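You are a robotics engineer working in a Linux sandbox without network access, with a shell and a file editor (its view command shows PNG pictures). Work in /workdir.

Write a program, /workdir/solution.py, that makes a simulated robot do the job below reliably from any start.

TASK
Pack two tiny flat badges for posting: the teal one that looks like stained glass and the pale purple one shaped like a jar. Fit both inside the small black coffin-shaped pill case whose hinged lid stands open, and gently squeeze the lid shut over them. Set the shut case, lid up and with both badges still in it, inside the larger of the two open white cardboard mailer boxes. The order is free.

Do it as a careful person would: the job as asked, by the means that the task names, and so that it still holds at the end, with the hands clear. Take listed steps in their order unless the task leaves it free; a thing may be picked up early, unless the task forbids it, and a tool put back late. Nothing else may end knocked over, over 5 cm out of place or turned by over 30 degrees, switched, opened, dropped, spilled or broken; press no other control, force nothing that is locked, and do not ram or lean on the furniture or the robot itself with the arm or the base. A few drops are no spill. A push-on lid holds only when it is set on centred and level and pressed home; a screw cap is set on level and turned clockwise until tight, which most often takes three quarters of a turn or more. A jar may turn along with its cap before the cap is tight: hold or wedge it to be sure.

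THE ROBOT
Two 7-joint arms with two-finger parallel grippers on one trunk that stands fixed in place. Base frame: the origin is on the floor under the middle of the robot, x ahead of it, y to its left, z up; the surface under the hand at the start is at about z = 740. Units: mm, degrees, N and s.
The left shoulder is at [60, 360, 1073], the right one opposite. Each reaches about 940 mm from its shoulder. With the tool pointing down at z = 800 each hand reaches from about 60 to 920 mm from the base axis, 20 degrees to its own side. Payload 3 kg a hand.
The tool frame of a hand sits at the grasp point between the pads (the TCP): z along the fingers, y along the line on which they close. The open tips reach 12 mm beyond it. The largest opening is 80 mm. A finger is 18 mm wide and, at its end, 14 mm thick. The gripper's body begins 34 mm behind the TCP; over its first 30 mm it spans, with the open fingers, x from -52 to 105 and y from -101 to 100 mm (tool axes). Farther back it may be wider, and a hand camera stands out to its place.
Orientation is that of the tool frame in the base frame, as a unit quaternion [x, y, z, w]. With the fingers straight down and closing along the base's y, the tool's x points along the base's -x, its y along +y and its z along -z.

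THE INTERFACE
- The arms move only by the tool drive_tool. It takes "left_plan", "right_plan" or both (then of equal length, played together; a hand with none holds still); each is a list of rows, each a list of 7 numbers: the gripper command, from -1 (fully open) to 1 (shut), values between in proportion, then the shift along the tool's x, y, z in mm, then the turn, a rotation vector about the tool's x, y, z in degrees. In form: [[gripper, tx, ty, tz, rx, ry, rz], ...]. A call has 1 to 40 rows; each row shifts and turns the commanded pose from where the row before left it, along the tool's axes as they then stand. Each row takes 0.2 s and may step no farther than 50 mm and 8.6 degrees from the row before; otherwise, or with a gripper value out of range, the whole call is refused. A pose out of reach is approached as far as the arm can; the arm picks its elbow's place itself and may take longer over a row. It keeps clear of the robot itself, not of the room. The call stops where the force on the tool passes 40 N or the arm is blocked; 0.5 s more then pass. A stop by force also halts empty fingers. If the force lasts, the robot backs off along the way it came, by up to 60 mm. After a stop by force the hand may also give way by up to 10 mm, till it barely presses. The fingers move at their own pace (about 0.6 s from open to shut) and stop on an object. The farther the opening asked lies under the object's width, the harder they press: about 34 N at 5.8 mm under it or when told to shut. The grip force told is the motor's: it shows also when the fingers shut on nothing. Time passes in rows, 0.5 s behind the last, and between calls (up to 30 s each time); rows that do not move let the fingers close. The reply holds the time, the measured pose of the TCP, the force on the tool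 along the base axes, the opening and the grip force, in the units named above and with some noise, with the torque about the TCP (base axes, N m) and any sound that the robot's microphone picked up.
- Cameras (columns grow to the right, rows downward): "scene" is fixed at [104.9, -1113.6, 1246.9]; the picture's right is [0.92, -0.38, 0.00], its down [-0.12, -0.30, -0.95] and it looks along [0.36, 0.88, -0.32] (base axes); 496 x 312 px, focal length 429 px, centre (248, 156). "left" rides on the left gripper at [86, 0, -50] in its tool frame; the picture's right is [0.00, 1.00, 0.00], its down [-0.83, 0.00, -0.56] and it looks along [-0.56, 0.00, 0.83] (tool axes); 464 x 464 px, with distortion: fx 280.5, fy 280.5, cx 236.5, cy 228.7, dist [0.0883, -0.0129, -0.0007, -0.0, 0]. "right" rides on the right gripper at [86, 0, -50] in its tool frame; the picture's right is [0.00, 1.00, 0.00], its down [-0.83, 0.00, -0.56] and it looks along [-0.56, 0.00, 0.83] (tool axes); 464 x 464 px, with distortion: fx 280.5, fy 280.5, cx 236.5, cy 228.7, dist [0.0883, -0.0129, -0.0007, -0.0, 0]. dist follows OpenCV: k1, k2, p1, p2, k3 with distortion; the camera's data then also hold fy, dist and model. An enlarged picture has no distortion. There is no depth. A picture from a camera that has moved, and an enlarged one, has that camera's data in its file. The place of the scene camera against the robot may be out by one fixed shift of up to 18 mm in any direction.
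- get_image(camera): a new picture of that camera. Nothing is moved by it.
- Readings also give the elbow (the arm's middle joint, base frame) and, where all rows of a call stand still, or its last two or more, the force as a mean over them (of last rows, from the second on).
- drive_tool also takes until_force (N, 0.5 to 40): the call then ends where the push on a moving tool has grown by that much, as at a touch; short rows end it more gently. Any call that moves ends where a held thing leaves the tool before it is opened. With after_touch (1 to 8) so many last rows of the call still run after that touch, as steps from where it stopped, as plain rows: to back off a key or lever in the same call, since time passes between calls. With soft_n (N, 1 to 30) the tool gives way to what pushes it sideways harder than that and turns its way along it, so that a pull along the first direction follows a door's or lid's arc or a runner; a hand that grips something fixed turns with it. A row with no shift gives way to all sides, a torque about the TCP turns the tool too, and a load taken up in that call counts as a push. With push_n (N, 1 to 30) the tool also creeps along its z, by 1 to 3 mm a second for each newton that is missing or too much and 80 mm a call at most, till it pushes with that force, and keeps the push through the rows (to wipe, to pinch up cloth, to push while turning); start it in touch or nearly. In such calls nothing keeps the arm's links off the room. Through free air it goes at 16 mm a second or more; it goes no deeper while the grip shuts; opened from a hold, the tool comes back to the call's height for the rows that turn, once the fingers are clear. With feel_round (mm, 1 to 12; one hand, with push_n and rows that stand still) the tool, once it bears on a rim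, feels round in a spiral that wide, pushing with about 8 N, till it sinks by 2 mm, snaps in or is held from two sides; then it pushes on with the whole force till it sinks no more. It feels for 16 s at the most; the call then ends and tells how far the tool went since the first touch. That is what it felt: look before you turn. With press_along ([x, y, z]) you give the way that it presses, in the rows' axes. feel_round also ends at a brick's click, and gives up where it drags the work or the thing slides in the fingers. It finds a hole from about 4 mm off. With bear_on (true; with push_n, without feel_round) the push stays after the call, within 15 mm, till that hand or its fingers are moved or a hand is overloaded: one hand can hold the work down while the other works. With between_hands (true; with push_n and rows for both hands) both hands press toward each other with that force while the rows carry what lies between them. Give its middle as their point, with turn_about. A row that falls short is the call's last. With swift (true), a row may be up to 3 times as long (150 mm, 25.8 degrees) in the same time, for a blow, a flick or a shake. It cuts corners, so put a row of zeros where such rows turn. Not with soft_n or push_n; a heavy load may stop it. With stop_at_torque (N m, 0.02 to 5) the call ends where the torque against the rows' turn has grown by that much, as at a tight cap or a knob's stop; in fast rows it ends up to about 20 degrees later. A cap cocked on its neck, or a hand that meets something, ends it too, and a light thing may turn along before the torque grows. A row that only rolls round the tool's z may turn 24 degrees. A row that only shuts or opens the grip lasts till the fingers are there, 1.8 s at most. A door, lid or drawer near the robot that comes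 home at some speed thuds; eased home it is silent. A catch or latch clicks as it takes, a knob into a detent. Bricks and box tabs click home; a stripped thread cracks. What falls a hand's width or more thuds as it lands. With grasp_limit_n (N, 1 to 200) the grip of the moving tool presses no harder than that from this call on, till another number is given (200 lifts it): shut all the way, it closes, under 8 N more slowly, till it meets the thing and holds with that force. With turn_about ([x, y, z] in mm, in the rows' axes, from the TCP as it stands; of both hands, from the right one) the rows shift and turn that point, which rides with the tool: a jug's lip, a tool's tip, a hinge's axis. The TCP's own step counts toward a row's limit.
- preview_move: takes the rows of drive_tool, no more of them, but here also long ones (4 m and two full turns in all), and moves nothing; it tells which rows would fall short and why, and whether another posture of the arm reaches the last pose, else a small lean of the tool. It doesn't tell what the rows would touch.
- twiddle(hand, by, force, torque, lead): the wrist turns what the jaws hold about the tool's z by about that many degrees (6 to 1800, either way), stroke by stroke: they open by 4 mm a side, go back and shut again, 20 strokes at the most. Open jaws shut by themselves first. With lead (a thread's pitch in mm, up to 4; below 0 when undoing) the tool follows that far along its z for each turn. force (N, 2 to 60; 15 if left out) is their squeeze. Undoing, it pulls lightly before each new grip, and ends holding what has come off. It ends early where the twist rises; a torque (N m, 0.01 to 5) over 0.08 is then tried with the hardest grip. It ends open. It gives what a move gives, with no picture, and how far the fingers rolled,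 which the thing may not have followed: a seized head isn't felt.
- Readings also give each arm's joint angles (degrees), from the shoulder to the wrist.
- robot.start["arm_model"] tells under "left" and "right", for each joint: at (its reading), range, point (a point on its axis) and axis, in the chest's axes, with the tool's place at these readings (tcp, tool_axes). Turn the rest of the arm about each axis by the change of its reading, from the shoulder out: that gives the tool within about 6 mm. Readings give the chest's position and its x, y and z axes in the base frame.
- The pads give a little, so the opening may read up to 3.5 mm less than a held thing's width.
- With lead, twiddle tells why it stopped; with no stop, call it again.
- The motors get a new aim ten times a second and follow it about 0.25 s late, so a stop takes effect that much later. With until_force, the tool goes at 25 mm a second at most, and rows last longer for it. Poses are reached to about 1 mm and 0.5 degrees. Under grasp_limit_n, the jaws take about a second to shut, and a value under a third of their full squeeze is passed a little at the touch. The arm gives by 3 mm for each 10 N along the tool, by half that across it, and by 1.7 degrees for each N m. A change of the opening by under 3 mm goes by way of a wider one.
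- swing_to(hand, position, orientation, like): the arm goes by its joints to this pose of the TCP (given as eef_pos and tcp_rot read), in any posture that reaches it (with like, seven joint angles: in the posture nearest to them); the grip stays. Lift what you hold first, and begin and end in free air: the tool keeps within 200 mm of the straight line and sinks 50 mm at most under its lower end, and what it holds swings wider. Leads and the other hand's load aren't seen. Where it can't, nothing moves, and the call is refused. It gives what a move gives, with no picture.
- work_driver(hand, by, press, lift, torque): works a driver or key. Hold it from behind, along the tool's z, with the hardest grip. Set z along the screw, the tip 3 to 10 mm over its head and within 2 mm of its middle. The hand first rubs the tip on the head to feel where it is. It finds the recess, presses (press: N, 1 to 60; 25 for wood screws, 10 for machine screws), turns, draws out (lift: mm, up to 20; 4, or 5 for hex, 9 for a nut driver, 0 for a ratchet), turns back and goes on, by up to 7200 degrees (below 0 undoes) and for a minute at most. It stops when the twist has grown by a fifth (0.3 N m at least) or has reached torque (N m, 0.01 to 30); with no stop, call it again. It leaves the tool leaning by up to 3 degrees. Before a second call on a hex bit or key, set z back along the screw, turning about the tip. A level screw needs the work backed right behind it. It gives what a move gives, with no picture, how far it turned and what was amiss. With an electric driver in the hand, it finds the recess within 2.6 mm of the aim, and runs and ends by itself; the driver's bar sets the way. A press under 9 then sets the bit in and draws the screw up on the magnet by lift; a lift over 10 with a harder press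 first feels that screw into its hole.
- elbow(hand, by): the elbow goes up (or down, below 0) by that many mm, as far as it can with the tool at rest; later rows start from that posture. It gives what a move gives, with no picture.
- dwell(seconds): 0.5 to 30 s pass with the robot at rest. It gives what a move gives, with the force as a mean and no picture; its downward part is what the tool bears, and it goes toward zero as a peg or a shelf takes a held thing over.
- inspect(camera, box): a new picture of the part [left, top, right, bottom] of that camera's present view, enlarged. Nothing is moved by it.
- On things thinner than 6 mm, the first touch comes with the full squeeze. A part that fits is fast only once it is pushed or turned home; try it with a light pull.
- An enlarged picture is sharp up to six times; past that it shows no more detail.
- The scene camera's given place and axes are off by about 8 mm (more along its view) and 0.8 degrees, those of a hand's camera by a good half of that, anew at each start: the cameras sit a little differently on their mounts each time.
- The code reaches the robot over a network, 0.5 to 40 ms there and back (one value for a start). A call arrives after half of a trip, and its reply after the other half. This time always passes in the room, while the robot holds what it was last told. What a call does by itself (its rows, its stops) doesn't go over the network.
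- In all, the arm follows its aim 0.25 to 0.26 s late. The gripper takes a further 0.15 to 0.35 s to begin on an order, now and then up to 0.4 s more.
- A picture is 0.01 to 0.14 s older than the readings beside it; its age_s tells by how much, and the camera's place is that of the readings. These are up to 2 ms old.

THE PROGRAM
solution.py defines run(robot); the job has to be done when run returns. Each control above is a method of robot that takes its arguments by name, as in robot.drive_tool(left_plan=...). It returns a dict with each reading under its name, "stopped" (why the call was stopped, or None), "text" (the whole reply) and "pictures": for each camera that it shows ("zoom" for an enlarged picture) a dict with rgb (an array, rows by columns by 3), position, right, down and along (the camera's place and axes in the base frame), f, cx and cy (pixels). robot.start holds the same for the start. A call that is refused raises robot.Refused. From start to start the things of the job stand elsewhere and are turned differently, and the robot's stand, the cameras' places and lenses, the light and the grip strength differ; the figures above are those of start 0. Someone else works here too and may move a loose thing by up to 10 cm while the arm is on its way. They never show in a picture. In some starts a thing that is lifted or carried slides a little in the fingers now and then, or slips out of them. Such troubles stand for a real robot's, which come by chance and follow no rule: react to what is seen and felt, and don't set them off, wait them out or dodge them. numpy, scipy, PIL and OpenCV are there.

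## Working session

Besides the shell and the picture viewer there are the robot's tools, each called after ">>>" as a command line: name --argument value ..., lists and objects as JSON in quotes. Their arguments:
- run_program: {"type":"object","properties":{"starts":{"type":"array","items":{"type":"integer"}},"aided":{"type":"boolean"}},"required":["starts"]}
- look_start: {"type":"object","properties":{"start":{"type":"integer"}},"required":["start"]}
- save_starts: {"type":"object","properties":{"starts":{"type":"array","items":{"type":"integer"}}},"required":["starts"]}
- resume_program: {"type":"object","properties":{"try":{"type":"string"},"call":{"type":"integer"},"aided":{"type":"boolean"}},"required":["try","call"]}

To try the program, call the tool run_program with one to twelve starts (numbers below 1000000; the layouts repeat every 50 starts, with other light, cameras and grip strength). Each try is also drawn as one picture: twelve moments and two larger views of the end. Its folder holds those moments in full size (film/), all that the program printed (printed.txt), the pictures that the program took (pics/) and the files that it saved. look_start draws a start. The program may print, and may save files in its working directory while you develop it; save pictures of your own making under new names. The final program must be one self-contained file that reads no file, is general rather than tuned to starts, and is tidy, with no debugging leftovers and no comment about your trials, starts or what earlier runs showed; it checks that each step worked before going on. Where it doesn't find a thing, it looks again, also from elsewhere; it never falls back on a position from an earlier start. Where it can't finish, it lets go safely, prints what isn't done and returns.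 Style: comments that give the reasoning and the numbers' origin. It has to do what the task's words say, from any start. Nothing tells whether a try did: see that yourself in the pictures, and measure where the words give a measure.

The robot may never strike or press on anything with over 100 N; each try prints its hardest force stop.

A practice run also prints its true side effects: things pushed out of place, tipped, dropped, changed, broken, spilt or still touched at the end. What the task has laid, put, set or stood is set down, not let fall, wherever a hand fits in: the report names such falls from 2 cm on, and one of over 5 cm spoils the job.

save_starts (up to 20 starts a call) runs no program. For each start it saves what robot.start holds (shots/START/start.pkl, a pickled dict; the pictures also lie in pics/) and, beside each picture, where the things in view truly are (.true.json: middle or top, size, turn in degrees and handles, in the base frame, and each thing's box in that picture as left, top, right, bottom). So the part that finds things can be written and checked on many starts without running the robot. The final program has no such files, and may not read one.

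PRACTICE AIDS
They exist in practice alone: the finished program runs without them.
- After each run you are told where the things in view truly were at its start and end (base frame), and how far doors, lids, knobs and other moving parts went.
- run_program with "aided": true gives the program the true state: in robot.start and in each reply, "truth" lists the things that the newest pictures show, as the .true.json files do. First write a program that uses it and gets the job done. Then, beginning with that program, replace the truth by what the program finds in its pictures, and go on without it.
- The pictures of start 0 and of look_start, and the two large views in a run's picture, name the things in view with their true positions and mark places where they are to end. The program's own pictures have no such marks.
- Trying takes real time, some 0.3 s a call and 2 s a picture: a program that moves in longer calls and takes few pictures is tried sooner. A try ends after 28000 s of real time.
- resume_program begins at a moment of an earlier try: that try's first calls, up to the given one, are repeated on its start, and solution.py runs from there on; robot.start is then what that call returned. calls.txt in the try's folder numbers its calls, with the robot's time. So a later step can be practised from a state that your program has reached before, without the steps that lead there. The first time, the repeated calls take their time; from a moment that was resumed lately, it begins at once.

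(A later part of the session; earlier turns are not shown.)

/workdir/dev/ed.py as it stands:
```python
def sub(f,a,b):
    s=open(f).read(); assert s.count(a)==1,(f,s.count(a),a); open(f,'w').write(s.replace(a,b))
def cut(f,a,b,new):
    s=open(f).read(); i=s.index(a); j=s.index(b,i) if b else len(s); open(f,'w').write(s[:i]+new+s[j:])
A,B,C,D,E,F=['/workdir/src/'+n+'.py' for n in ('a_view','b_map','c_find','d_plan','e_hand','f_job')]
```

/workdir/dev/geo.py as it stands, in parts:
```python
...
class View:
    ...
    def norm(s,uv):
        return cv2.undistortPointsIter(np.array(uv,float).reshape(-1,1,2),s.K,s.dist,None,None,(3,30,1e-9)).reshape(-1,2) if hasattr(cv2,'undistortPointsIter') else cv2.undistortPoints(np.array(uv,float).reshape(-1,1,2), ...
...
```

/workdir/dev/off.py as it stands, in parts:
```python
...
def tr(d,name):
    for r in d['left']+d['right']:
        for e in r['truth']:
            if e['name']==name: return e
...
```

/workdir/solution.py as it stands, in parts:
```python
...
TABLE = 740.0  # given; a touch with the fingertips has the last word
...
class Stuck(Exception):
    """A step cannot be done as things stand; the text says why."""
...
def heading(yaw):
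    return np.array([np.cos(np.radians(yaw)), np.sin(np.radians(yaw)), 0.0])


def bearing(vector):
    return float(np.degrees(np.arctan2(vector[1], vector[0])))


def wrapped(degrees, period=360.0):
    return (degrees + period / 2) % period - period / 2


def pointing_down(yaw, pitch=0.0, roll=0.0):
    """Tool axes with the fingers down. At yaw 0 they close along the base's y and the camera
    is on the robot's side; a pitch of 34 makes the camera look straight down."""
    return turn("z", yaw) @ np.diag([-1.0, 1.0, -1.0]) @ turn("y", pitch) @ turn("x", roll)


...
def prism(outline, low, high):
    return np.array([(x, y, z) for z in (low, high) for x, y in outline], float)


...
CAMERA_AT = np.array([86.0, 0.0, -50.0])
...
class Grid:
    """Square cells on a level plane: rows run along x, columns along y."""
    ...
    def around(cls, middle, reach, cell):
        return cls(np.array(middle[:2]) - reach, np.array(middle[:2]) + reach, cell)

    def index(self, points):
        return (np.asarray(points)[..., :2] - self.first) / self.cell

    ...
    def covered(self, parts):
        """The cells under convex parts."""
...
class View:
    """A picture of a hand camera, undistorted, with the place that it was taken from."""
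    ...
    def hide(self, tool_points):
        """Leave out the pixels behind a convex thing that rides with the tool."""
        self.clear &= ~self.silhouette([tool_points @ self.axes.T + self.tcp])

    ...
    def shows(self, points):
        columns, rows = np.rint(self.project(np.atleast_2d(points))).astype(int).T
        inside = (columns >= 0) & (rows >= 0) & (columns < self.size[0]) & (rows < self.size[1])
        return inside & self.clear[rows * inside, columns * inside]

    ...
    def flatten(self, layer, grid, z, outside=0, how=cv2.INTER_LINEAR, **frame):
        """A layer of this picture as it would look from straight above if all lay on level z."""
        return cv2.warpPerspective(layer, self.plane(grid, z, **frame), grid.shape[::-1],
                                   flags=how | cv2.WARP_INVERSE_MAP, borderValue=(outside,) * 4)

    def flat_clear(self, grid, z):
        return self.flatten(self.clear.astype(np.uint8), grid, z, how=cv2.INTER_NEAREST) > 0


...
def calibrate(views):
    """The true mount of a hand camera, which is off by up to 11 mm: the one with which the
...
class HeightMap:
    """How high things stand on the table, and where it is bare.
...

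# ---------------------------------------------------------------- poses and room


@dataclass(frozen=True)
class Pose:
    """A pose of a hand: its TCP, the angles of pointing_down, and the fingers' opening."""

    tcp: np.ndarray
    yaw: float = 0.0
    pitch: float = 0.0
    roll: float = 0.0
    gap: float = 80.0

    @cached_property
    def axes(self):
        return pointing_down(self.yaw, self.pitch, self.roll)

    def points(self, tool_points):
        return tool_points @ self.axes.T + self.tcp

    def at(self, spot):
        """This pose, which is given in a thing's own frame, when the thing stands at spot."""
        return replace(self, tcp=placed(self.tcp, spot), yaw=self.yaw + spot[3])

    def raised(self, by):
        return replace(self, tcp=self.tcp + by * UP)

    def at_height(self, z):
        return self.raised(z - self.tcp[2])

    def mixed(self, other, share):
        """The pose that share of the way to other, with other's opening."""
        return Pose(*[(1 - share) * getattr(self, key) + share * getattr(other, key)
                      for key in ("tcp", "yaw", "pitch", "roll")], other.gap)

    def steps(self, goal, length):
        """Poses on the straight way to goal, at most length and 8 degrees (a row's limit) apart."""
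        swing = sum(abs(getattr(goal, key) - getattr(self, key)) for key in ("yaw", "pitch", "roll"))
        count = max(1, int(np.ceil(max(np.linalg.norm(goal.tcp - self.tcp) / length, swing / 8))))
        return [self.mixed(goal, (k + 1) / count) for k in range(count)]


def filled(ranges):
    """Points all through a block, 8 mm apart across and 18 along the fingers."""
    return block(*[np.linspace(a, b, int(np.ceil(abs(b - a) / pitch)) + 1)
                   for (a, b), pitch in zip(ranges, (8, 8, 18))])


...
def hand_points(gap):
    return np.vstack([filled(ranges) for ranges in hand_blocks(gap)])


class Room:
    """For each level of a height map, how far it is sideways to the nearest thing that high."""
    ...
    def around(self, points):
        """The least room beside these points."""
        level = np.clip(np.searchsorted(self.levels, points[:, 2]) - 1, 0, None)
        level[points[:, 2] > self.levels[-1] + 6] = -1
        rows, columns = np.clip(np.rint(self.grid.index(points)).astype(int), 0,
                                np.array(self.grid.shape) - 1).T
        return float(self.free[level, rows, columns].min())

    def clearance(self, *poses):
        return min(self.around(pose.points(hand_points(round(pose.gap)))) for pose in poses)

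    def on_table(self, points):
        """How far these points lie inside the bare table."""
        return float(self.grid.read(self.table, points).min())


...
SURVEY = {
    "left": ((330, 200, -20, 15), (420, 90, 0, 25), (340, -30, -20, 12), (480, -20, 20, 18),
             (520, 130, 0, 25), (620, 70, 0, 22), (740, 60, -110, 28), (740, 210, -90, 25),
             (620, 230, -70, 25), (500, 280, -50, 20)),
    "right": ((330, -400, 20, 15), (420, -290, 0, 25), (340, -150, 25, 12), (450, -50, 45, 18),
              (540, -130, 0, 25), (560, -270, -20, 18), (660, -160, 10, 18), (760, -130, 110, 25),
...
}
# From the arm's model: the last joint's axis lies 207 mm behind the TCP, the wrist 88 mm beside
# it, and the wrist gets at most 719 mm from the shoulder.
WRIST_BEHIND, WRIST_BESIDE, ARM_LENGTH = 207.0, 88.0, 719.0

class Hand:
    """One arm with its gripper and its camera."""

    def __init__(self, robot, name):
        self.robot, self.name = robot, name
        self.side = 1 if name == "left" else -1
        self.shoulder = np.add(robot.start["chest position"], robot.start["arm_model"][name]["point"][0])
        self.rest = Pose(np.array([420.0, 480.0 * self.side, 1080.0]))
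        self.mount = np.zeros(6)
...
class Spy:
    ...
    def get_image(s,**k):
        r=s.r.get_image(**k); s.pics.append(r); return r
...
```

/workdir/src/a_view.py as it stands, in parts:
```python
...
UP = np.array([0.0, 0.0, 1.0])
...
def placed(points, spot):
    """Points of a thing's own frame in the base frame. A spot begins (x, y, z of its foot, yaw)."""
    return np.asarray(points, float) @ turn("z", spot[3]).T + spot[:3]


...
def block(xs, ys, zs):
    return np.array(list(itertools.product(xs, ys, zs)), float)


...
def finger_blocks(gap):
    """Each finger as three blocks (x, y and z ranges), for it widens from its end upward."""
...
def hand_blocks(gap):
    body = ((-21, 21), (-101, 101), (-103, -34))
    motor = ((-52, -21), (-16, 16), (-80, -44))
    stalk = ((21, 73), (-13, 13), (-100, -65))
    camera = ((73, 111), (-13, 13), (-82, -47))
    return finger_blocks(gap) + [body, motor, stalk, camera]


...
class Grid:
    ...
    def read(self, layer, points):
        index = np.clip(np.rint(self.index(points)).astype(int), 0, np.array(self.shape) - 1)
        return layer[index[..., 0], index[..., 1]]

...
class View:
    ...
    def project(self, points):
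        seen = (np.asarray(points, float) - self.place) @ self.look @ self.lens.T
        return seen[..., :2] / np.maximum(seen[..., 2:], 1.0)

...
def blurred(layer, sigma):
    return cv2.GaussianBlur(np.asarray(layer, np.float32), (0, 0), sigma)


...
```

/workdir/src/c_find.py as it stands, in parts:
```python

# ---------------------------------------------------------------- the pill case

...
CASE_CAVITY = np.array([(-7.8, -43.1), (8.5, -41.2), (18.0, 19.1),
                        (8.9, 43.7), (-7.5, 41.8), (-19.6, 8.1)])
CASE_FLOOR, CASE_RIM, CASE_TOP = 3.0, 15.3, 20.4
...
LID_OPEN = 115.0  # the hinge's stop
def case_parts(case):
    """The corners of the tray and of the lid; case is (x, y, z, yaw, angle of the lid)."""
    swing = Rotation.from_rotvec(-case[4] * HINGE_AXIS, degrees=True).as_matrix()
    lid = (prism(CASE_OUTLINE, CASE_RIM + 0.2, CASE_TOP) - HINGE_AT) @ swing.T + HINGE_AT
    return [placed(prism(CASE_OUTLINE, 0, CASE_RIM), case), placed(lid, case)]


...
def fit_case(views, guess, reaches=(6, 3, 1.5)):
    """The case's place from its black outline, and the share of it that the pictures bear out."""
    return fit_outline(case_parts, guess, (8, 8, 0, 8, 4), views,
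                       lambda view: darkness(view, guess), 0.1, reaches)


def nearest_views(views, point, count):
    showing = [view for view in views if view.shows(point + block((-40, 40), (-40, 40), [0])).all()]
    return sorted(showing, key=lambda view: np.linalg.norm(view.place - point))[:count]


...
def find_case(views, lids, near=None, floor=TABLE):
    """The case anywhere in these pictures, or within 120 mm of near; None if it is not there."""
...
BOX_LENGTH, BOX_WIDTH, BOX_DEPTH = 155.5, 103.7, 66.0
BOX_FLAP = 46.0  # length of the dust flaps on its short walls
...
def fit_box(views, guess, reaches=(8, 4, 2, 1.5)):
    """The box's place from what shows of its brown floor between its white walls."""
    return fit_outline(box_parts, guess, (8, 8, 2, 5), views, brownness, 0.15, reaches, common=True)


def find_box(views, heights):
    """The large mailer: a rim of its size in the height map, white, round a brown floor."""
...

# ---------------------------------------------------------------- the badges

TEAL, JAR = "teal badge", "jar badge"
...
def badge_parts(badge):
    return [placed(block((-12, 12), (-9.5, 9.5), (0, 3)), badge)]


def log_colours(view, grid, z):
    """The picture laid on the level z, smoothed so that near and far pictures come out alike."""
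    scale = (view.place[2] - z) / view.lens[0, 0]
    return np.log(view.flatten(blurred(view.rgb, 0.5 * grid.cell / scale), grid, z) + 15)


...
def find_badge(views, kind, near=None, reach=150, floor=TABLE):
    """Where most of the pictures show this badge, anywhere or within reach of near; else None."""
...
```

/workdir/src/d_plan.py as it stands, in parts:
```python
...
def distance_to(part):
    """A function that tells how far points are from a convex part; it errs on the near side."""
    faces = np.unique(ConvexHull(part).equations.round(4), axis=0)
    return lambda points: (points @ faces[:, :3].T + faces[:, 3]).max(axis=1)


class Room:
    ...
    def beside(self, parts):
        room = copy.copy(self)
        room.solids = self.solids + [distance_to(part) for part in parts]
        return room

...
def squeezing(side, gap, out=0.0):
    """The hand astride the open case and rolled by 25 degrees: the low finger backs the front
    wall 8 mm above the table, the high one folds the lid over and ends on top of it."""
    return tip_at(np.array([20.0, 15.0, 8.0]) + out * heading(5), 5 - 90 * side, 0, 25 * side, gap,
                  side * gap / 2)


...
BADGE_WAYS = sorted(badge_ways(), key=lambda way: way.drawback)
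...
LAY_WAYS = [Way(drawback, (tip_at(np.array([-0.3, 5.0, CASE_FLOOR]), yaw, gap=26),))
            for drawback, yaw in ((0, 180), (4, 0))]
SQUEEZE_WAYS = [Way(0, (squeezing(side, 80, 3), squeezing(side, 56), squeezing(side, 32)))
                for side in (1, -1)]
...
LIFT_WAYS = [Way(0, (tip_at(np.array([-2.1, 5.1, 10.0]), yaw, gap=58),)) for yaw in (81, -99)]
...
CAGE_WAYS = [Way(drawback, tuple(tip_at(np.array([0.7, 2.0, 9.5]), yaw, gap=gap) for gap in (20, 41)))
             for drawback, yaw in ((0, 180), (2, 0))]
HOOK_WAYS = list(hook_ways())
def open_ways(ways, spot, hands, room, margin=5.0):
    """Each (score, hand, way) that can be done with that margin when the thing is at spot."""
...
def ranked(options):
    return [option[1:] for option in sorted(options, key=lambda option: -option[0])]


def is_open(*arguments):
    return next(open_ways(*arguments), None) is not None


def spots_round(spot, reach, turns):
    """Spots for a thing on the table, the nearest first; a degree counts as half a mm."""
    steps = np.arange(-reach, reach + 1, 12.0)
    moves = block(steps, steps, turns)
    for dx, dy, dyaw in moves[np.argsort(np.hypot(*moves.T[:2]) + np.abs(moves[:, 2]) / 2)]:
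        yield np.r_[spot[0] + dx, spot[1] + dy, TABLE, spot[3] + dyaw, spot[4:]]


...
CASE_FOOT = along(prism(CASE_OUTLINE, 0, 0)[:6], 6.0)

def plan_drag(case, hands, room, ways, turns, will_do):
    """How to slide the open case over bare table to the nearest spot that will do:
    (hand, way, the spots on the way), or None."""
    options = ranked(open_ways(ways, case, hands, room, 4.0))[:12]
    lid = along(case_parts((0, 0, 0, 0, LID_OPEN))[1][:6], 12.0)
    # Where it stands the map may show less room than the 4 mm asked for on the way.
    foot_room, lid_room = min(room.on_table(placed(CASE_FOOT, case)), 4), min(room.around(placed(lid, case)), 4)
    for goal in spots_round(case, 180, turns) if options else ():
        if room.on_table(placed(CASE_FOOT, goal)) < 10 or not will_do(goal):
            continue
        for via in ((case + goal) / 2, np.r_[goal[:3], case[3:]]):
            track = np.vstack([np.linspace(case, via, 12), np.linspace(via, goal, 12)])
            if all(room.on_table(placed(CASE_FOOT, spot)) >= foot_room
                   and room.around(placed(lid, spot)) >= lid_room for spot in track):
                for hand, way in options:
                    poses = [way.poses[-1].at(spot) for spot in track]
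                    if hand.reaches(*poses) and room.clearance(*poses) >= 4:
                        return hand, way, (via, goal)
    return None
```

View /workdir/tmp/m.png

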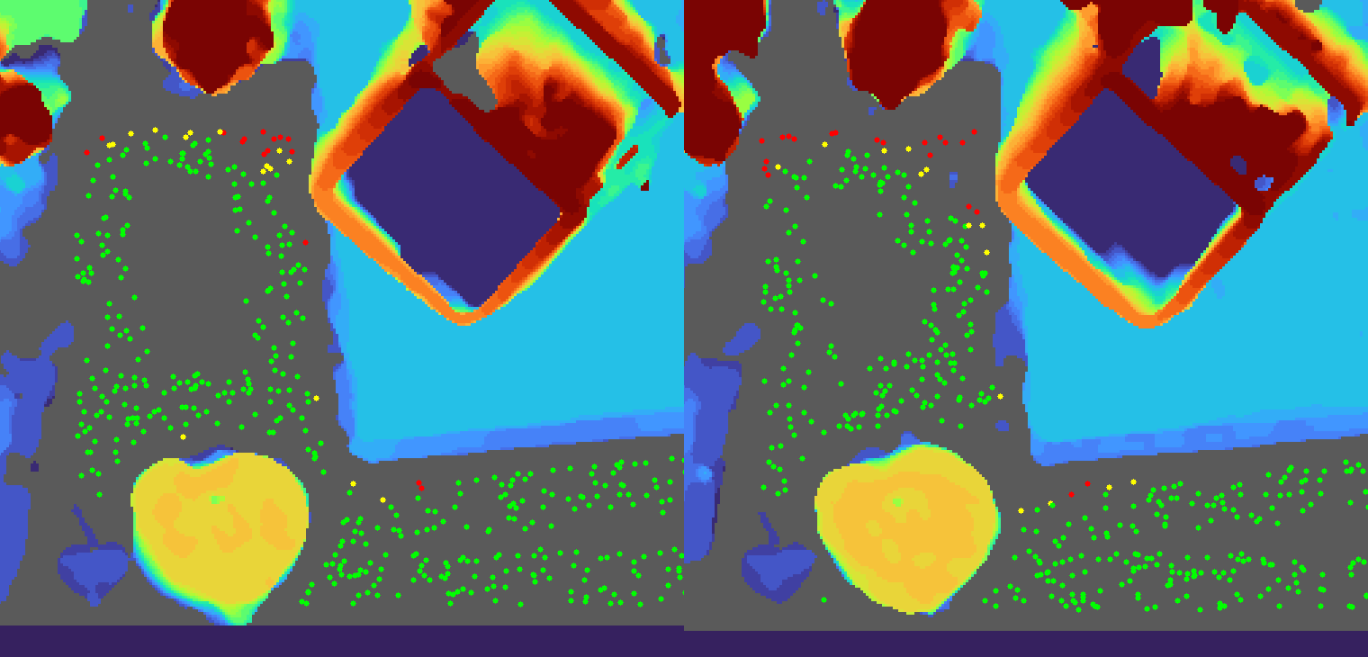

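```bash
cd /workdir && python - <<'X'
exec(open('/workdir/dev/ed.py').read())
sub(A,'''    camera = ((73, 111), (-13, 13), (-82, -47))
    return finger_blocks(gap) + [body, motor, stalk, camera]''','''    camera = [((73, 100), (-13, 13), (-82, -47)), ((100, 110), (-13, 13), (-82, -60))]
    return finger_blocks(gap) + [body, motor, stalk] + camera''')
sub(C,'''# ---------------------------------------------------------------- the badges
''','''def flap_tip(end, lean):
    """The free edge of the dust flap on one end, leaning outward by lean, in the box's frame."""
    out, up = BOX_FLAP * np.sin(np.radians(lean)), BOX_FLAP * np.cos(np.radians(lean))
    return block([end * (BOX_LENGTH / 2 + out)], (-BOX_WIDTH / 2, BOX_WIDTH / 2), [BOX_DEPTH + up])


def flap_lean(views, box, end):
    """The lean at which the flap's free edge lies on an edge in most of the pictures."""
    views = nearest_views(views, box[:3] + BOX_DEPTH * UP, 7)
    layers = [np.log(blurred(view.rgb, 0.6) + 20) for view in views]

    def contrast(lean):
        for view, layer in zip(views, layers):
            pixels = view.project(placed(np.linspace(*flap_tip(end, lean), 30)[3:-3], box))
            normal = (pixels[-1] - pixels[0])[::-1] * [1, -1] / np.linalg.norm(pixels[-1] - pixels[0])
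            sides = cv2.remap(layer, np.float32([pixels + 1.5 * normal, pixels - 1.5 * normal]), None,
                              cv2.INTER_LINEAR)
            yield min(np.linalg.norm(sides[0] - sides[1], axis=1).mean(), 0.6)

    return max(range(-20, 80, 2), key=lambda lean: sum(contrast(lean)))


def box_ends(leans):
    """The short walls and their flaps as thin plates, in the box's frame."""
    plates = []
    for end, lean in leans.items():
        rim = block([end * BOX_LENGTH / 2], (-BOX_WIDTH / 2, BOX_WIDTH / 2), [BOX_DEPTH])
        plates += [np.vstack([rim, rim - BOX_DEPTH * UP]), np.vstack([rim, flap_tip(end, lean)])]
    return [np.vstack([plate, plate + [np.sign(plate[0, 0]), 0, 0]]) for plate in plates]


# ---------------------------------------------------------------- the badges
''')
X
cat > dev/u6.py <<'E'
exec(open('/workdir/dev/off.py').read())
for run in ['011_start5','011_start13']+['008_start%d'%s for s in (0,2,9,12,21,39)]:
    V,d=views(run); t=tr(d,'large white mailer box'); c=t.get('top') or t['centre']
    b,sup=fit_box(nearest_views(V,np.r_[c[:2],828],4),(c[0],c[1],760,47)); t0=time.time()
    print(run,b,round(sup,2),[flap_lean(V,b,e) for e in (-1,1)],round(time.time()-t0,1))
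E
python dev/u6.py
```

```text
011_start5 [ 700.56 -161.29  758.9    47.65] 0.74 [34, 10] 0.0
011_start13 [ 801.45 -160.28  760.17   47.71] 0.99 [34, 6] 0.0
008_start0 [ 701.14 -160.64  761.2    47.77] 0.98 [36, 6] 0.0
008_start2 [ 750.65 -211.06  761.55   47.77] 1.0 [34, 6] 0.0
008_start9 [ 751.54 -109.92  760.56   47.74] 0.98 [36, 4] 0.0
008_start12 [ 801.52 -159.74  759.01   47.87] 0.88 [38, 4] 0.0
008_start21 [ 752.41 -110.29  760.69   47.85] 0.98 [36, 4] 0.0
008_start39 [ 801.63 -210.13  758.6    47.81] 0.98 [38, 6] 0.0
```

```bash
cd /workdir && python - <<'X'
exec(open('/workdir/dev/ed.py').read())
cut(E,'class Hand:',None,'''@dataclass
class Load:
    """What a hand holds: its name, the way it was taken, where from, its corners in the tool
    frame, the opening under which it cannot be between the pads, and a picture of the grip."""

    name: str
    way: Way
    origin: np.ndarray
    shape: np.ndarray
    least_gap: float
    picture: View

    def slid(self, view):
        """How far it has slid along the tool's x since the grip, by the pattern on its top;
        None if that pattern no longer shows."""
        half = np.array([0.35 * np.ptp(self.shape[:, 0]), 0.35 * np.ptp(self.shape[:, 1])]).clip(0, 20)
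        pattern, field = (each.flatten(each.grey, Grid(-half - more, half + more, 0.5), self.shape[:, 2].min(),
                                       axes=each.axes, origin=each.tcp)
                          for each, more in ((self.picture, 0), (view, np.array([14, 2]))))
        match = cv2.matchTemplate(field, pattern, cv2.TM_CCOEFF_NORMED).max(axis=1)
        return match.argmax() * 0.5 - 14 if match.max() > 0.5 else None


class Dropped(Stuck):
    """The hand's load has left the fingers."""

    def __init__(self, load, where):
        super().__init__(f"the {load.name} slipped out of the fingers")
        self.load, self.where = load, where


class Hand:
    """One arm with its gripper and its camera."""

    def __init__(self, robot, name):
        self.robot, self.name = robot, name
        self.side = 1 if name == "left" else -1
        self.shoulder = np.add(robot.start["chest position"], robot.start["arm_model"][name]["point"][0])
        self.rest = Pose(np.array([420.0, 480.0 * self.side, 1080.0]))
        self.mount, self.load = None, None
        self.read(robot.start)
        self.aim = self.pose

    def read(self, reply):
        axes = Rotation.from_quat(reply[f"{self.name}_tcp_rot"]).as_matrix()
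        yaw, pitch, roll = Rotation.from_matrix(axes @ np.diag([-1, 1, -1])).as_euler("ZYX", degrees=True)
        self.pose = self.unwound(Pose(np.array(reply[f"{self.name}_eef_pos"], float), yaw, pitch, -roll,
                                      reply[f"{self.name}_finger_gap"]))

    def easy_yaw(self, point):
        """The tool's yaw with the last joint in the middle of its range of 164 degrees each way."""
        return bearing(point - self.shoulder) - 45 * self.side

    def unwound(self, pose):
        middle = self.easy_yaw(pose.tcp)
        return replace(pose, yaw=middle + wrapped(pose.yaw - middle))

    def spare_reach(self, pose):
        """How many mm the arm has to spare at pose; below 0 also if the last joint lacks range."""
        if abs(wrapped(pose.yaw - self.easy_yaw(pose.tcp))) > 142:
            return -100.0
        along = pose.axes[:, 2]
        back = self.shoulder - pose.tcp + WRIST_BEHIND * along
        return ARM_LENGTH - np.hypot(back @ along, np.linalg.norm(np.cross(back, along)) - WRIST_BESIDE)

    def reaches(self, *poses):
        return all(self.spare_reach(pose) > 10 for pose in poses)

    def drive(self, *goals, step=45.0, **options):
        """Move straight through the goals, step mm a row, and come to rest. Gives the reply."""
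        rows, last = [], self.aim
        for goal in goals:
            grip = 1.0 if self.load else float(np.clip(1 - goal.gap / 40, -1, 1))
            for pose in last.steps(self.unwound(goal), step):
                spin = Rotation.from_matrix(last.axes.T @ pose.axes).as_rotvec(degrees=True)
                rows.append([grip, *map(float, last.axes.T @ (pose.tcp - last.tcp)), *map(float, spin)])
                last = pose
            rows.append([grip] + [0.0] * 6)  # the arm follows a row late and would cut the corner
        for first in range(0, len(rows), 40):
            reply = self.robot.drive_tool(**{f"{self.name}_plan": rows[first:first + 40]}, **options)
            if reply["stopped"]:
                break
        self.read(reply)
        # Rows count from the commanded pose, which the readings miss by a millimetre either way.
        arrived = np.linalg.norm(self.pose.tcp - last.tcp) < 10 and abs(self.pose.yaw - last.yaw) < 3
        trusted = np.linalg.norm(self.pose.tcp - last.tcp) < 2.5 and not reply["stopped"]
        self.aim = replace(self.pose.mixed(last, 0.5 * trusted), gap=last.gap)
        if self.load and self.pose.gap < self.load.least_gap:
            load, self.load = self.load, None
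            raise Dropped(load, self.pose.tcp)
        if not arrived and not (reply["stopped"] and "until_force" in options):
            raise Stuck(f"the {self.name} hand did not get to {last.tcp.round()}")
        return reply

    def ease(self, goal):
        """Go to goal at 25 mm/s, ready to stop at a touch; 3 N is five times the force's noise."""
        if self.drive(goal, step=5, until_force=3)["stopped"]:
            raise Stuck(f"the {self.name} hand met something at {self.pose.tcp.round()}")

    def touch_down(self, goal, early):
        """Feel for what the hand should come to rest on at goal, or up to early mm above it."""
        self.ease(goal.raised(early + 2))
        touched = self.drive(goal.raised(-4), step=1.2, until_force=2)["stopped"]
        if not touched:
            raise Stuck(f"the {self.name} hand found nothing to rest on at {goal.tcp.round()}")

    def set_gap(self, gap, **options):
        """Move only the fingers. They may begin up to 0.75 s late."""
        self.drive(*[replace(self.aim, gap=gap)] * 2, **options)

    def grip(self, name, way, spot, parts, force, gaps):
        """Shut on the thing at spot; the opening must then lie within gaps."""
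        self.set_gap(0, grasp_limit_n=force)
        gap = self.pose.gap
        if not gaps[0] < gap < gaps[1]:
            self.set_gap(way.poses[0].gap)
            raise Stuck(f"the fingers shut to {gap} mm, which is not the {name}")
        shape = (np.vstack(parts) - self.pose.tcp) @ self.pose.axes
        self.load = Load(name, way, spot, shape, gaps[0], self.look())
        self.aim = replace(self.aim, gap=gap)

    def release(self):
        """Open by 5.5 mm: clear of the pads' give, and no wider, for there are walls near."""
        self.load = None
        self.set_gap(self.pose.gap + 5.5)

    def look(self):
        picture = self.robot.get_image(camera=self.name)["pictures"][self.name]
        mount = np.zeros(6) if self.mount is None else self.mount
        view = View(picture, mount, self.pose.tcp, self.pose.axes, self.pose.gap)
        if self.load:
            view.hide(self.load.shape)
        return view

    def survey(self, shift):
        """Pictures from this hand's survey spots, all moved by shift. They go far above all things."""
        views = []
        for x, y, yaw, pitch in SURVEY[self.name]:
            self.drive(camera_at(np.array([x, y, 1090.0]) + shift, yaw, pitch))
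            views.append(self.look())
        self.drive(self.rest)
        if self.mount is None:
            self.mount = calibrate(views)
        if self.mount is None:
            raise Stuck(f"the {self.name} camera's pictures show too little to calibrate it")
        return views
''')
sub(D,'''def filled(ranges):''','''def camera_at(place, yaw, pitch):
    return Pose(place - pointing_down(yaw, pitch) @ CAMERA_AT, yaw, pitch)


def filled(ranges):''')
sub(D,'''    def mixed(self''','''    def upright(self):
        """The pose with the fingers straight down and the wrist where it is."""
        return Pose(self.tcp - WRIST_BEHIND * self.axes[:, 2] * [1, 1, 0], self.yaw, gap=self.gap)

    def mixed(self''')
s=open(E).read(); i=s.index("# From the arm's model"); j=s.index('\n\n@dataclass\nclass Load')
blk=s[i:j]; open(E,'w').write(s[:i]+s[j:])
sub(D,'''poses and room

''','''poses and room

'''+blk+'\n')
sub(D,'''def plan_drag(''','''def stow_ways(box, leans, load, slid, hand):
    """Each (score, pose in the box's frame) that sets the held case into the box.

    The gripper's body is longer than the box, so it comes to rest across the rim, with the case
    1 cm over the floor. Camera and motor then have to fit between the two flaps.
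    """
    ends = [distance_to(plate) for plate in box_ends(leans)]
    points = np.vstack([hand_points(46), load.shape + [slid, 0, 0]])
    for yaw, pitch, shift in itertools.product((0, 180), (0, 3, 6, 9), range(-40, 41, 2)):
        pose = Pose(np.array([shift, 0.0, 0.0]), yaw, pitch, gap=46)
        pose = pose.raised(BOX_DEPTH - pose.points(block((-21, 21), [0], [-34]))[:, 2].min())
        spare = min(hand.spare_reach(pose.at(box).raised(up)) for up in (0, 150))
        if spare > 2 and (room := min(end(pose.points(points)).min() for end in ends)) > 0:
            yield room + min(spare, 12) / 3 - pitch / 5, pose


def plan_drag(''')
X
cat > src/f_job.py <<'E'


# ---------------------------------------------------------------- the job

CASE = "pill case"
HOVER = 77.0  # this far above a grip, the camera's axis meets the thing
LOW_HOVER = 30.0


class Job:
    """What is known of the things, and the steps that pack them."""

    def __init__(self, robot):
        self.left, self.right = Hand(robot, "left"), Hand(robot, "right")
        self.hands = [self.right, self.left]  # the right one first: the mailer is on its side
        self.room = self.case = self.box = self.leans = None
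        self.loose = {TEAL: None, JAR: None}  # the badges that are not in the case, and their spots
        self.shut = self.boxed = False
        self.missing = {}  # where things were last seen that are no longer there
        self.surveys = 0
        self.tried = []  # name and tool yaw of each approach so far

    # ------------------------------------------------------------ looking

    def survey(self):
        """Look the whole table over; each further survey does so from other spots."""
        shift = np.array([(0, 0, 0), (-35, 40, 20), (-20, -40, -20)][self.surveys % 3])
        self.surveys += 1
        for hand in self.hands:
            self.cross(hand, hand.rest)
        views = self.left.survey(shift) + self.right.survey(shift * [1, -1, 1])
        self.case = find_case(views, [0 if self.shut else LID_OPEN])
        self.loose = {kind: find_badge(views, kind) for kind in self.loose}
        heights = HeightMap(views, self.loose_parts())
        self.room, self.box, self.missing = Room(heights), find_box(views, heights), {}
        if self.box is not None:
            self.leans = {end: flap_lean(views, self.box, end) for end in (-1, 1)}

    def unknown(self):
        things = {CASE: self.case, "mailer": self.box, **self.loose}
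        held = [hand.load.name for hand in self.hands if hand.load]
        return [name for name, spot in things.items() if spot is None and name not in held]

    def loose_parts(self, but=None):
        parts = [] if self.case is None or but == CASE else case_parts(self.case)
        return parts + [part for kind, badge in self.loose.items() if badge is not None and kind != but
                        for part in badge_parts(badge)]

    def room_for(self, name):
        return self.room.beside(self.loose_parts(but=name))

    def note(self, name, spot):
        if name == CASE:
            self.case = spot
        else:
            self.loose[name] = spot

    def sight(self, name, views, near):
        """Where the pictures show a badge or the case, at or round near; else None."""
        if name != CASE:
            badge = find_badge(views, name, near)
            if badge is not None:
                badge[3] = near[3] + wrapped(badge[3] - near[3], 180)
            return badge
        case, support = fit_case(views, near)
        if support < 0.7:
            other = find_case(views, [near[4]], near)
            if other is not None and fit_case(views, other)[1] > support:
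                case, support = other, 1.0
        return case if support > 0.5 else None

    def look_round(self, name):
        """Look for a thing from three sides round where it was."""
        near = self.missing.pop(name)
        hand = max(self.hands, key=lambda hand: (bool(hand.load), hand.spare_reach(
            Pose(near[:3], hand.easy_yaw(near[:3])))))
        views, toward = [], bearing(hand.shoulder - near[:3])
        for side, away in ((-70, 70), (0, 110), (70, 70)):
            place = np.r_[near[:2], 1030] + away * heading(toward + side)
            self.go(hand, camera_at(place, toward + 180 + side, 12))
            views.append(hand.look())
        self.note(name, self.sight(name, views, near))

    # ------------------------------------------------------------ moving

    def cross(self, hand, goal):
        """Up, across at the lowest height that leaves 15 mm of room all round, and down to goal."""
        goal = hand.unwound(goal)
        gap = hand.aim.gap if hand.load else goal.gap
        points = np.vstack([hand_points(round(gap))] + ([hand.load.shape] if hand.load else []))
        room = self.room and self.room_for(None)
        for z in itertools.count(max(hand.aim.tcp[2], goal.tcp[2]), 15):
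            route = [hand.aim.at_height(z), goal.at_height(z)]
            if not hand.reaches(*route[0].steps(route[1], 45)):  # a leaning hand swings the wrist wide
                route[1:1] = [pose.upright() for pose in route]
            poses = [pose for a, b in zip(route, route[1:]) for pose in a.steps(b, 15)]
            if not room or all(room.around(pose.raised(-15).points(points)) >= 15 for pose in poses):
                break
        step = 30 if hand.load else 45
        hand.drive(*route, step=step)
        hand.drive(goal, step=25)

    def go(self, hand, goal):
        for other in self.hands:
            if other is not hand and np.linalg.norm(other.pose.tcp - other.rest.tcp) > 20:
                self.cross(other, other.rest)
        self.cross(hand, goal)

    def choose(self, name, ways, spot, hands, margin=5.0):
        """The best hand and way. One that was already tried on this thing comes second: another
        yaw gives another view, with the glare and the shadows elsewhere."""
        def repeats(way):
            return sum(tried == (name, id(ways)) and abs(wrapped(way.at(spot)[0].yaw - yaw)) < 30
                       for tried, yaw in self.tried)

        options = ranked((score - 3 * repeats(way), hand, way) for score, hand, way
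                         in open_ways(ways, spot, hands, self.room_for(name), margin))
        if not options:
            raise Stuck(f"no hand has room at the {name}")
        self.tried.append(((name, id(ways)), options[0][1].at(spot)[0].yaw))
        return options[0]

    def home_in(self, name, hand, way, spot):
        """Come down over a thing, measuring it on the way. Gives its spot and the last picture."""
        for height in (HOVER, LOW_HOVER):
            pose = way.at(spot)[0].raised(height)
            self.go(hand, pose) if height == HOVER else hand.ease(pose)
            view = hand.look()
            seen = self.sight(name, [view], spot)
            self.note(name, seen)
            if seen is None:
                self.missing[name] = spot
                raise Stuck(f"the {name} does not show where it was")
            if np.linalg.norm(seen[:2] - spot[:2]) > 7 or abs(wrapped(seen[3] - spot[3])) > 20:
                raise Stuck(f"the {name} is not where it was")
            spot = seen
        return spot, view

    def rise(self, hand, by=HOVER):
        """Straight up, slowly at first, while the fingers are among things."""
        hand.drive(hand.aim.raised(25), step=8)
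        hand.drive(hand.aim.raised(by - 25), step=20)

    # ------------------------------------------------------------ the steps

    def suits(self, case, margin):
        """Whether all that is left to do can be done with the case at this spot."""
        needs = [(LIFT_WAYS, [self.right])] + [(SQUEEZE_WAYS, self.hands)] * (not self.shut)
        if not all(is_open(ways, case, hands, self.room, margin) for ways, hands in needs):
            return False
        return all(self.packers(kind, case, margin) for kind in self.loose)

    def packers(self, kind, case, margin=5.0):
        """The hands that can bring this badge into the case at that spot."""
        holders = [hand for hand in self.hands if hand.load and hand.load.name == kind]
        hands = [hand for hand in holders or self.hands if is_open(LAY_WAYS, case, [hand], self.room, margin)]
        if holders or not hands:
            return hands
        room = self.room.beside(case_parts(case))
        return [hand for hand in hands if is_open(BADGE_WAYS, self.loose[kind], [hand], room, 2.0)]

    def slide_case(self):
        """Slide the open case to where there is room to work on it. If the fingers cannot get in
        along it, one finger first pulls it out of its corner, and it may turn as it comes."""
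        room = self.room_for(CASE)

        def steerable(spot):
            return np.linalg.norm(spot[:2] - self.case[:2]) > 20 and all(
                is_open(CAGE_WAYS, spot + [0, 0, 0, turned, 0], self.hands, room, 15) for turned in (-20, 0, 20))

        plan = (plan_drag(self.case, self.hands, room, CAGE_WAYS, range(-120, 121, 15),
                          lambda spot: self.suits(spot, 12))
                or plan_drag(self.case, self.hands, room, HOOK_WAYS, [0], steerable))
        if plan is None:
            raise Stuck("there is no free way to slide the case along")
        hand, way, track = plan
        case, _ = self.home_in(CASE, hand, way, self.case)
        entry, pulling = way.at(case)[0], way.at(case)[-1]
        hand.ease(entry)
        hand.set_gap(pulling.gap)
        for spot in track:
            hand.ease(way.at(spot)[-1])
            self.case = spot
        hand.set_gap(entry.gap)
        self.rise(hand)
        self.check_on(CASE, hand, self.case)

    def check_on(self, name, hand, spot):
        """Measure a thing that the hand has just left. Gives the picture."""
        view = hand.look()
        seen = self.sight(name, [view], spot)
        self.note(name, seen)
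        if seen is None:
            self.missing[name] = spot
        return view

    def pick_badge(self, kind):
        hand, way = self.choose(kind, BADGE_WAYS, self.loose[kind], self.packers(kind, self.case), 2.0)
        badge, _ = self.home_in(kind, hand, way, self.loose[kind])
        hand.touch_down(way.at(badge)[0], early=2)
        # 10 N hold 3 g with ease. The badge is 19 or 24 between the pads, less their give.
        hand.grip(kind, way, badge, badge_parts(badge), 10, (14, 27))
        self.loose[kind] = None
        self.rise(hand, 40)

    def lay_badge(self, hand):
        kind = hand.load.name
        _, way = self.choose(CASE, LAY_WAYS, self.case, [hand])
        case, view = self.home_in(CASE, hand, way, self.case)
        slid = hand.load.slid(view)
        if slid is None or abs(slid) > 7:
            print(f"The {kind} has slid in the fingers; taking it anew.")
            return self.put_down(hand)
        # The badge has 5 mm to spare each way and the fingers 3, so they share the correction.
        pose = way.at(case)[0]
        pose = replace(pose, tcp=pose.tcp - pose.axes[:, 0] * slid / 3)
        hand.touch_down(pose, early=7)  # it may come to lie on the other badge
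        hand.release()
        del self.loose[kind]
        self.rise(hand)
        view = self.check_on(CASE, hand, case)
        if self.case is not None and not lies_in(self.case, kind, view):
            self.loose[kind], self.missing[kind] = None, case[:4]
            raise Stuck(f"the {kind} does not show in the case")

    def squeeze_lid(self):
        hand, way = self.choose(CASE, SQUEEZE_WAYS, self.case, self.hands)
        case, _ = self.home_in(CASE, hand, way, self.case)
        side = np.sign(way.poses[0].roll)
        hand.ease(way.at(case)[0])
        # The low finger stays put while the other closes in small steps; the catch takes near 36.
        for gap in (72, 65, 58, 52, 47, 42, 38, 34, 31, 28):
            pose = squeezing(side, gap).at(case)
            clicked = "click" in hand.drive(pose, pose, step=2, grasp_limit_n=12)["text"]
            if clicked:
                break
        hand.set_gap(hand.pose.gap + 10)
        self.rise(hand)
        self.check_on(CASE, hand, np.r_[case[:4], 0])
        if self.case is None:
            self.missing[CASE] = np.r_[case[:4], 0 if clicked else LID_OPEN]
        self.shut = clicked
        if not clicked:
            raise Stuck("the lid did not click")

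    def lift_case(self):
        reachable = is_open(LIFT_WAYS, self.case, [self.right], self.room)
        hand, way = self.choose(CASE, LIFT_WAYS, self.case, [self.right] if reachable else self.hands, 2.0)
        case, _ = self.home_in(CASE, hand, way, self.case)
        hand.ease(way.at(case)[0])
        hand.grip(CASE, way, case, case_parts(case), 20, (30, 46))  # it is 40.6 wide there
        self.case = None
        self.rise(hand, 40)

    def stow_case(self, hand):
        def best_pose(slid):
            options = list(stow_ways(self.box, self.leans, hand.load, slid, hand))
            if not options:
                raise Stuck("the hand cannot bring the case into the mailer")
            return max(options, key=lambda option: option[0])[1].at(self.box)

        slid = 0.0
        for height in (125, 80):  # the case over the flaps, and between them
            pose = best_pose(slid).raised(height)
            self.go(hand, pose) if height == 125 else hand.ease(pose)
            view = hand.look()
            box, support = fit_box([view], self.box)
            if support < 0.5 or np.linalg.norm(box[:2] - self.box[:2]) > 8:
                self.box = None
                raise Stuck("the mailer is not where it was")
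            self.box, slid = box, hand.load.slid(view)
            if slid is None or abs(slid) > 10:
                print("The case has slid in the fingers; taking it anew.")
                return self.put_down(hand)
        pose = best_pose(slid)
        hand.ease(pose.raised(55))
        hand.touch_down(pose, early=6)
        load = hand.load
        hand.release()
        self.rise(hand, 125)
        self.boxed = True

    def put_down(self, hand):
        """Set the load on free table, near where it was taken from."""
        load = hand.load
        foot = CASE_FOOT if load.name == CASE else np.zeros((1, 3))
        room = self.room_for(load.name)
        for spot in spots_round(load.origin, 240, (0, -45, 45, 90)):
            if (room.on_table(placed(foot, spot)) > (15 if load.name == CASE else 35)
                    and is_open([load.way], spot, [hand], room, 12)
                    and (load.name != CASE or self.suits(spot, 12))):
                break
        else:
            spot = load.origin
        pose = load.way.at(spot)[0]
        self.go(hand, pose.raised(40))
        hand.touch_down(pose, early=20)
        hand.release()
        hand.set_gap(pose.gap)
        self.note(load.name, spot)
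        self.rise(hand)
        self.check_on(load.name, hand, spot)

    def next_step(self):
        holder = next((hand for hand in self.hands if hand.load), None)
        if self.missing:
            self.look_round(next(iter(self.missing)))
        elif self.unknown() and holder:
            self.put_down(holder)
        elif self.unknown():
            if self.surveys >= 4:
                raise Stuck("not found: " + ", ".join(self.unknown()))
            self.survey()
        elif holder and holder.load.name == CASE:
            self.stow_case(holder) if holder is self.right else self.put_down(holder)
        elif holder:
            self.lay_badge(holder) if self.packers(holder.load.name, self.case) else self.put_down(holder)
        elif self.shut:
            self.lift_case()
        elif not self.suits(self.case, 5):
            self.slide_case()
        elif self.loose:
            self.pick_badge(next(iter(self.loose)))
        else:
            self.squeeze_lid()

    def finish(self):
        """Work until the case is in the mailer. After a setback the hand backs off, and the next
        step follows from what is known then."""
        setbacks = 0
        for _ in range(50):
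            try:
                self.next_step()
            except Stuck as why:
                print(f"Setback: {why}.")
                setbacks += 1
                if isinstance(why, Dropped):
                    self.missing[why.load.name] = np.r_[why.where[:2], TABLE, why.load.origin[3:]]
                if setbacks > 12:
                    return
            if self.boxed:
                return

    def clear_hands(self):
        for hand in self.hands:
            try:
                if hand.load:
                    self.put_down(hand)
                self.cross(hand, hand.rest)
            except Stuck as why:
                print(f"Could not clear the {hand.name} hand: {why}.")


def run(robot):
    job = Job(robot)
    job.finish()
    job.clear_hands()
    undone = [f"the {kind} is not in the case" for kind in job.loose]
    undone += ["the lid is not shut"] * (not job.shut) + ["the case is not in the mailer"] * (not job.boxed)
    print("Not done: " + "; ".join(undone) + "." if undone else "Done.")
E
cat >> src/c_find.py <<'E'


def lies_in(case, kind, view):
    """Whether the case's black tray shows a third of this badge's area in the badge's colours."""
    grid, z = Grid.around(case, 70, 1.0), case[2] + CASE_FLOOR + 3
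    colours, clear = log_colours(view, grid, z), view.flat_clear(grid, z)
    light = colours.mean(axis=2)
    colours -= np.median(colours[clear & (light >= np.median(light[clear]))], axis=0)
    tray = grid.covered([placed(prism(CASE_CAVITY, 0, 0), case)]) & clear
    lavender = colours[..., 2] - colours[..., 1] > 0.06
    bright = colours.mean(axis=2) > (-0.6 if kind == JAR else -1.0)
    return (tray & bright & (lavender if kind == JAR else True)).sum() > 110
E
cat > dev/trace.py <<'E'


# ======== development trace (not part of the program)
import pickle as _pk, time as _tm
np.set_printoptions(suppress=True,precision=1,linewidth=220)
_T={}; _N=[0]
def _log(*a):
    with open('log.txt','a') as f: print(*a,file=f)
class _Spy:
    def __init__(s,r): s.r=r; s.start=r.start
    def __getattr__(s,n):
        f=getattr(s.r,n)
        def g(**k):
            r=f(**k); _N[0]+=1
            for e in (r.get('truth') or []): _T[e['name']]=e
            if n=='drive_tool':
                h='left' if 'left_plan' in k else 'right'; ex=[l for l in r['text'].split('\n') if not l.startswith(('left','right','chest','time'))]
                ex=[l[:22]+'..touch' if 'as much as was asked' in l else l for l in ex]
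                with open('moves.txt','a') as o: print(_N[0],r['time_s'],h[0],len(k[h+'_plan']),r[h+'_eef_pos'],r[h+'_finger_gap'],r[h+'_grasp_force'],r[h+'_ft_force'],*ex,file=o)
                if ex: _log('     ',_N[0],r[h+'_eef_pos'],r[h+'_finger_gap'],*ex)
            return r
        return g
def _tr(name):
    e=_T.get({CASE:'hinged pill case',TEAL:'stained glass badge',JAR:'skull jar badge'}[name])
    return e and (e['centre'],e['yaw'],e.get('tilt'),name==CASE and _T.get('pill case lid',{}).get('now')) or ''
def _wrap(cls,n,after=None,before=True):
    f=getattr(cls,n) if cls else globals()[n]
    def g(*a,**k):
        if before: _log(f'#{_N[0]}',n,*[getattr(x,'name',x) for x in a[1:] if isinstance(x,(str,Hand))])
        try: r=f(*a,**k)
        except Stuck as e:
            if before: _log('   !!',e)
            raise
        if after: after(r,*a,**k)
        return r
    setattr(cls,n,g) if cls else globals().__setitem__(n,g)
def _save(tag,*x): _pk.dump(x,open(f'{_N[0]:03d}_{tag}.pkl','wb'))
def _slim(v):
    d=dict(v.__dict__); d.pop('grey'); return d
for _n in 'look_round slide_case pick_badge lay_badge squeeze_lid lift_case stow_case put_down'.split(): _wrap(Job,_n)
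_wrap(Job,'survey',lambda r,j:_log('  ',j.case,j.loose,j.box,j.leans))
def _sg(r,j,name,views,near):
    _log(f'   {_N[0]} sight',name,r,'' if r is None or name!=CASE else round(fit_case(views,r,(1.5,))[1],2),_tr(name)); _save('sight',name,[_slim(v) for v in views],near,r,_tr(name))
_wrap(Job,'sight',_sg,False)
_wrap(Job,'choose',lambda r,j,name,ways,spot,*a:_log('   way',r[0].name,r[1].poses[0].yaw,r[1].poses[0].pitch,r[1].poses[0].roll,r[1].poses[0].gap,round(j.room_for(name).clearance(*r[1].at(spot)))),False)
_wrap(None,'plan_drag',lambda r,*a:_log('   drag',r and (r[0].name,r[1].poses[0].yaw,r[1].poses[0].pitch,r[1].poses[0].roll,r[1].poses[0].gap,r[2])),False)
_wrap(None,'lies_in',lambda r,*a:_log('   lies_in',r,_tr(a[1])),False)
_wrap(None,'fit_box',lambda r,v,*a:len(v)==1 and (_log(f'   {_N[0]} box',r),_save('box',_slim(v[0]),a[0])),False)
_wrap(Load,'slid',lambda r,l,v:(_log('   slid',r),_save('slid',_slim(l.picture),_slim(v),l.shape)),False)
_wrap(Hand,'grip',lambda r,h,*a:_log('   grip',h.pose.tcp,h.pose.gap),False)
_wrap(None,'HeightMap',None,False) if False else None
_hm=HeightMap.__init__
def _h(s,views,loose):
    _hm(s,views,loose); _save('map',s.top,s.bare)
HeightMap.__init__=_h
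_run=run
def run(robot): _run(_Spy(robot))
E
cat > mk.sh <<'E'
cd /workdir; if [ "$1" = final ]; then cat src/*.py > solution.py; else cat src/*.py dev/trace.py > solution.py; fi; python -c "import solution" && wc -l solution.py
E
sh mk.sh
```

```text
1524 solution.py
```

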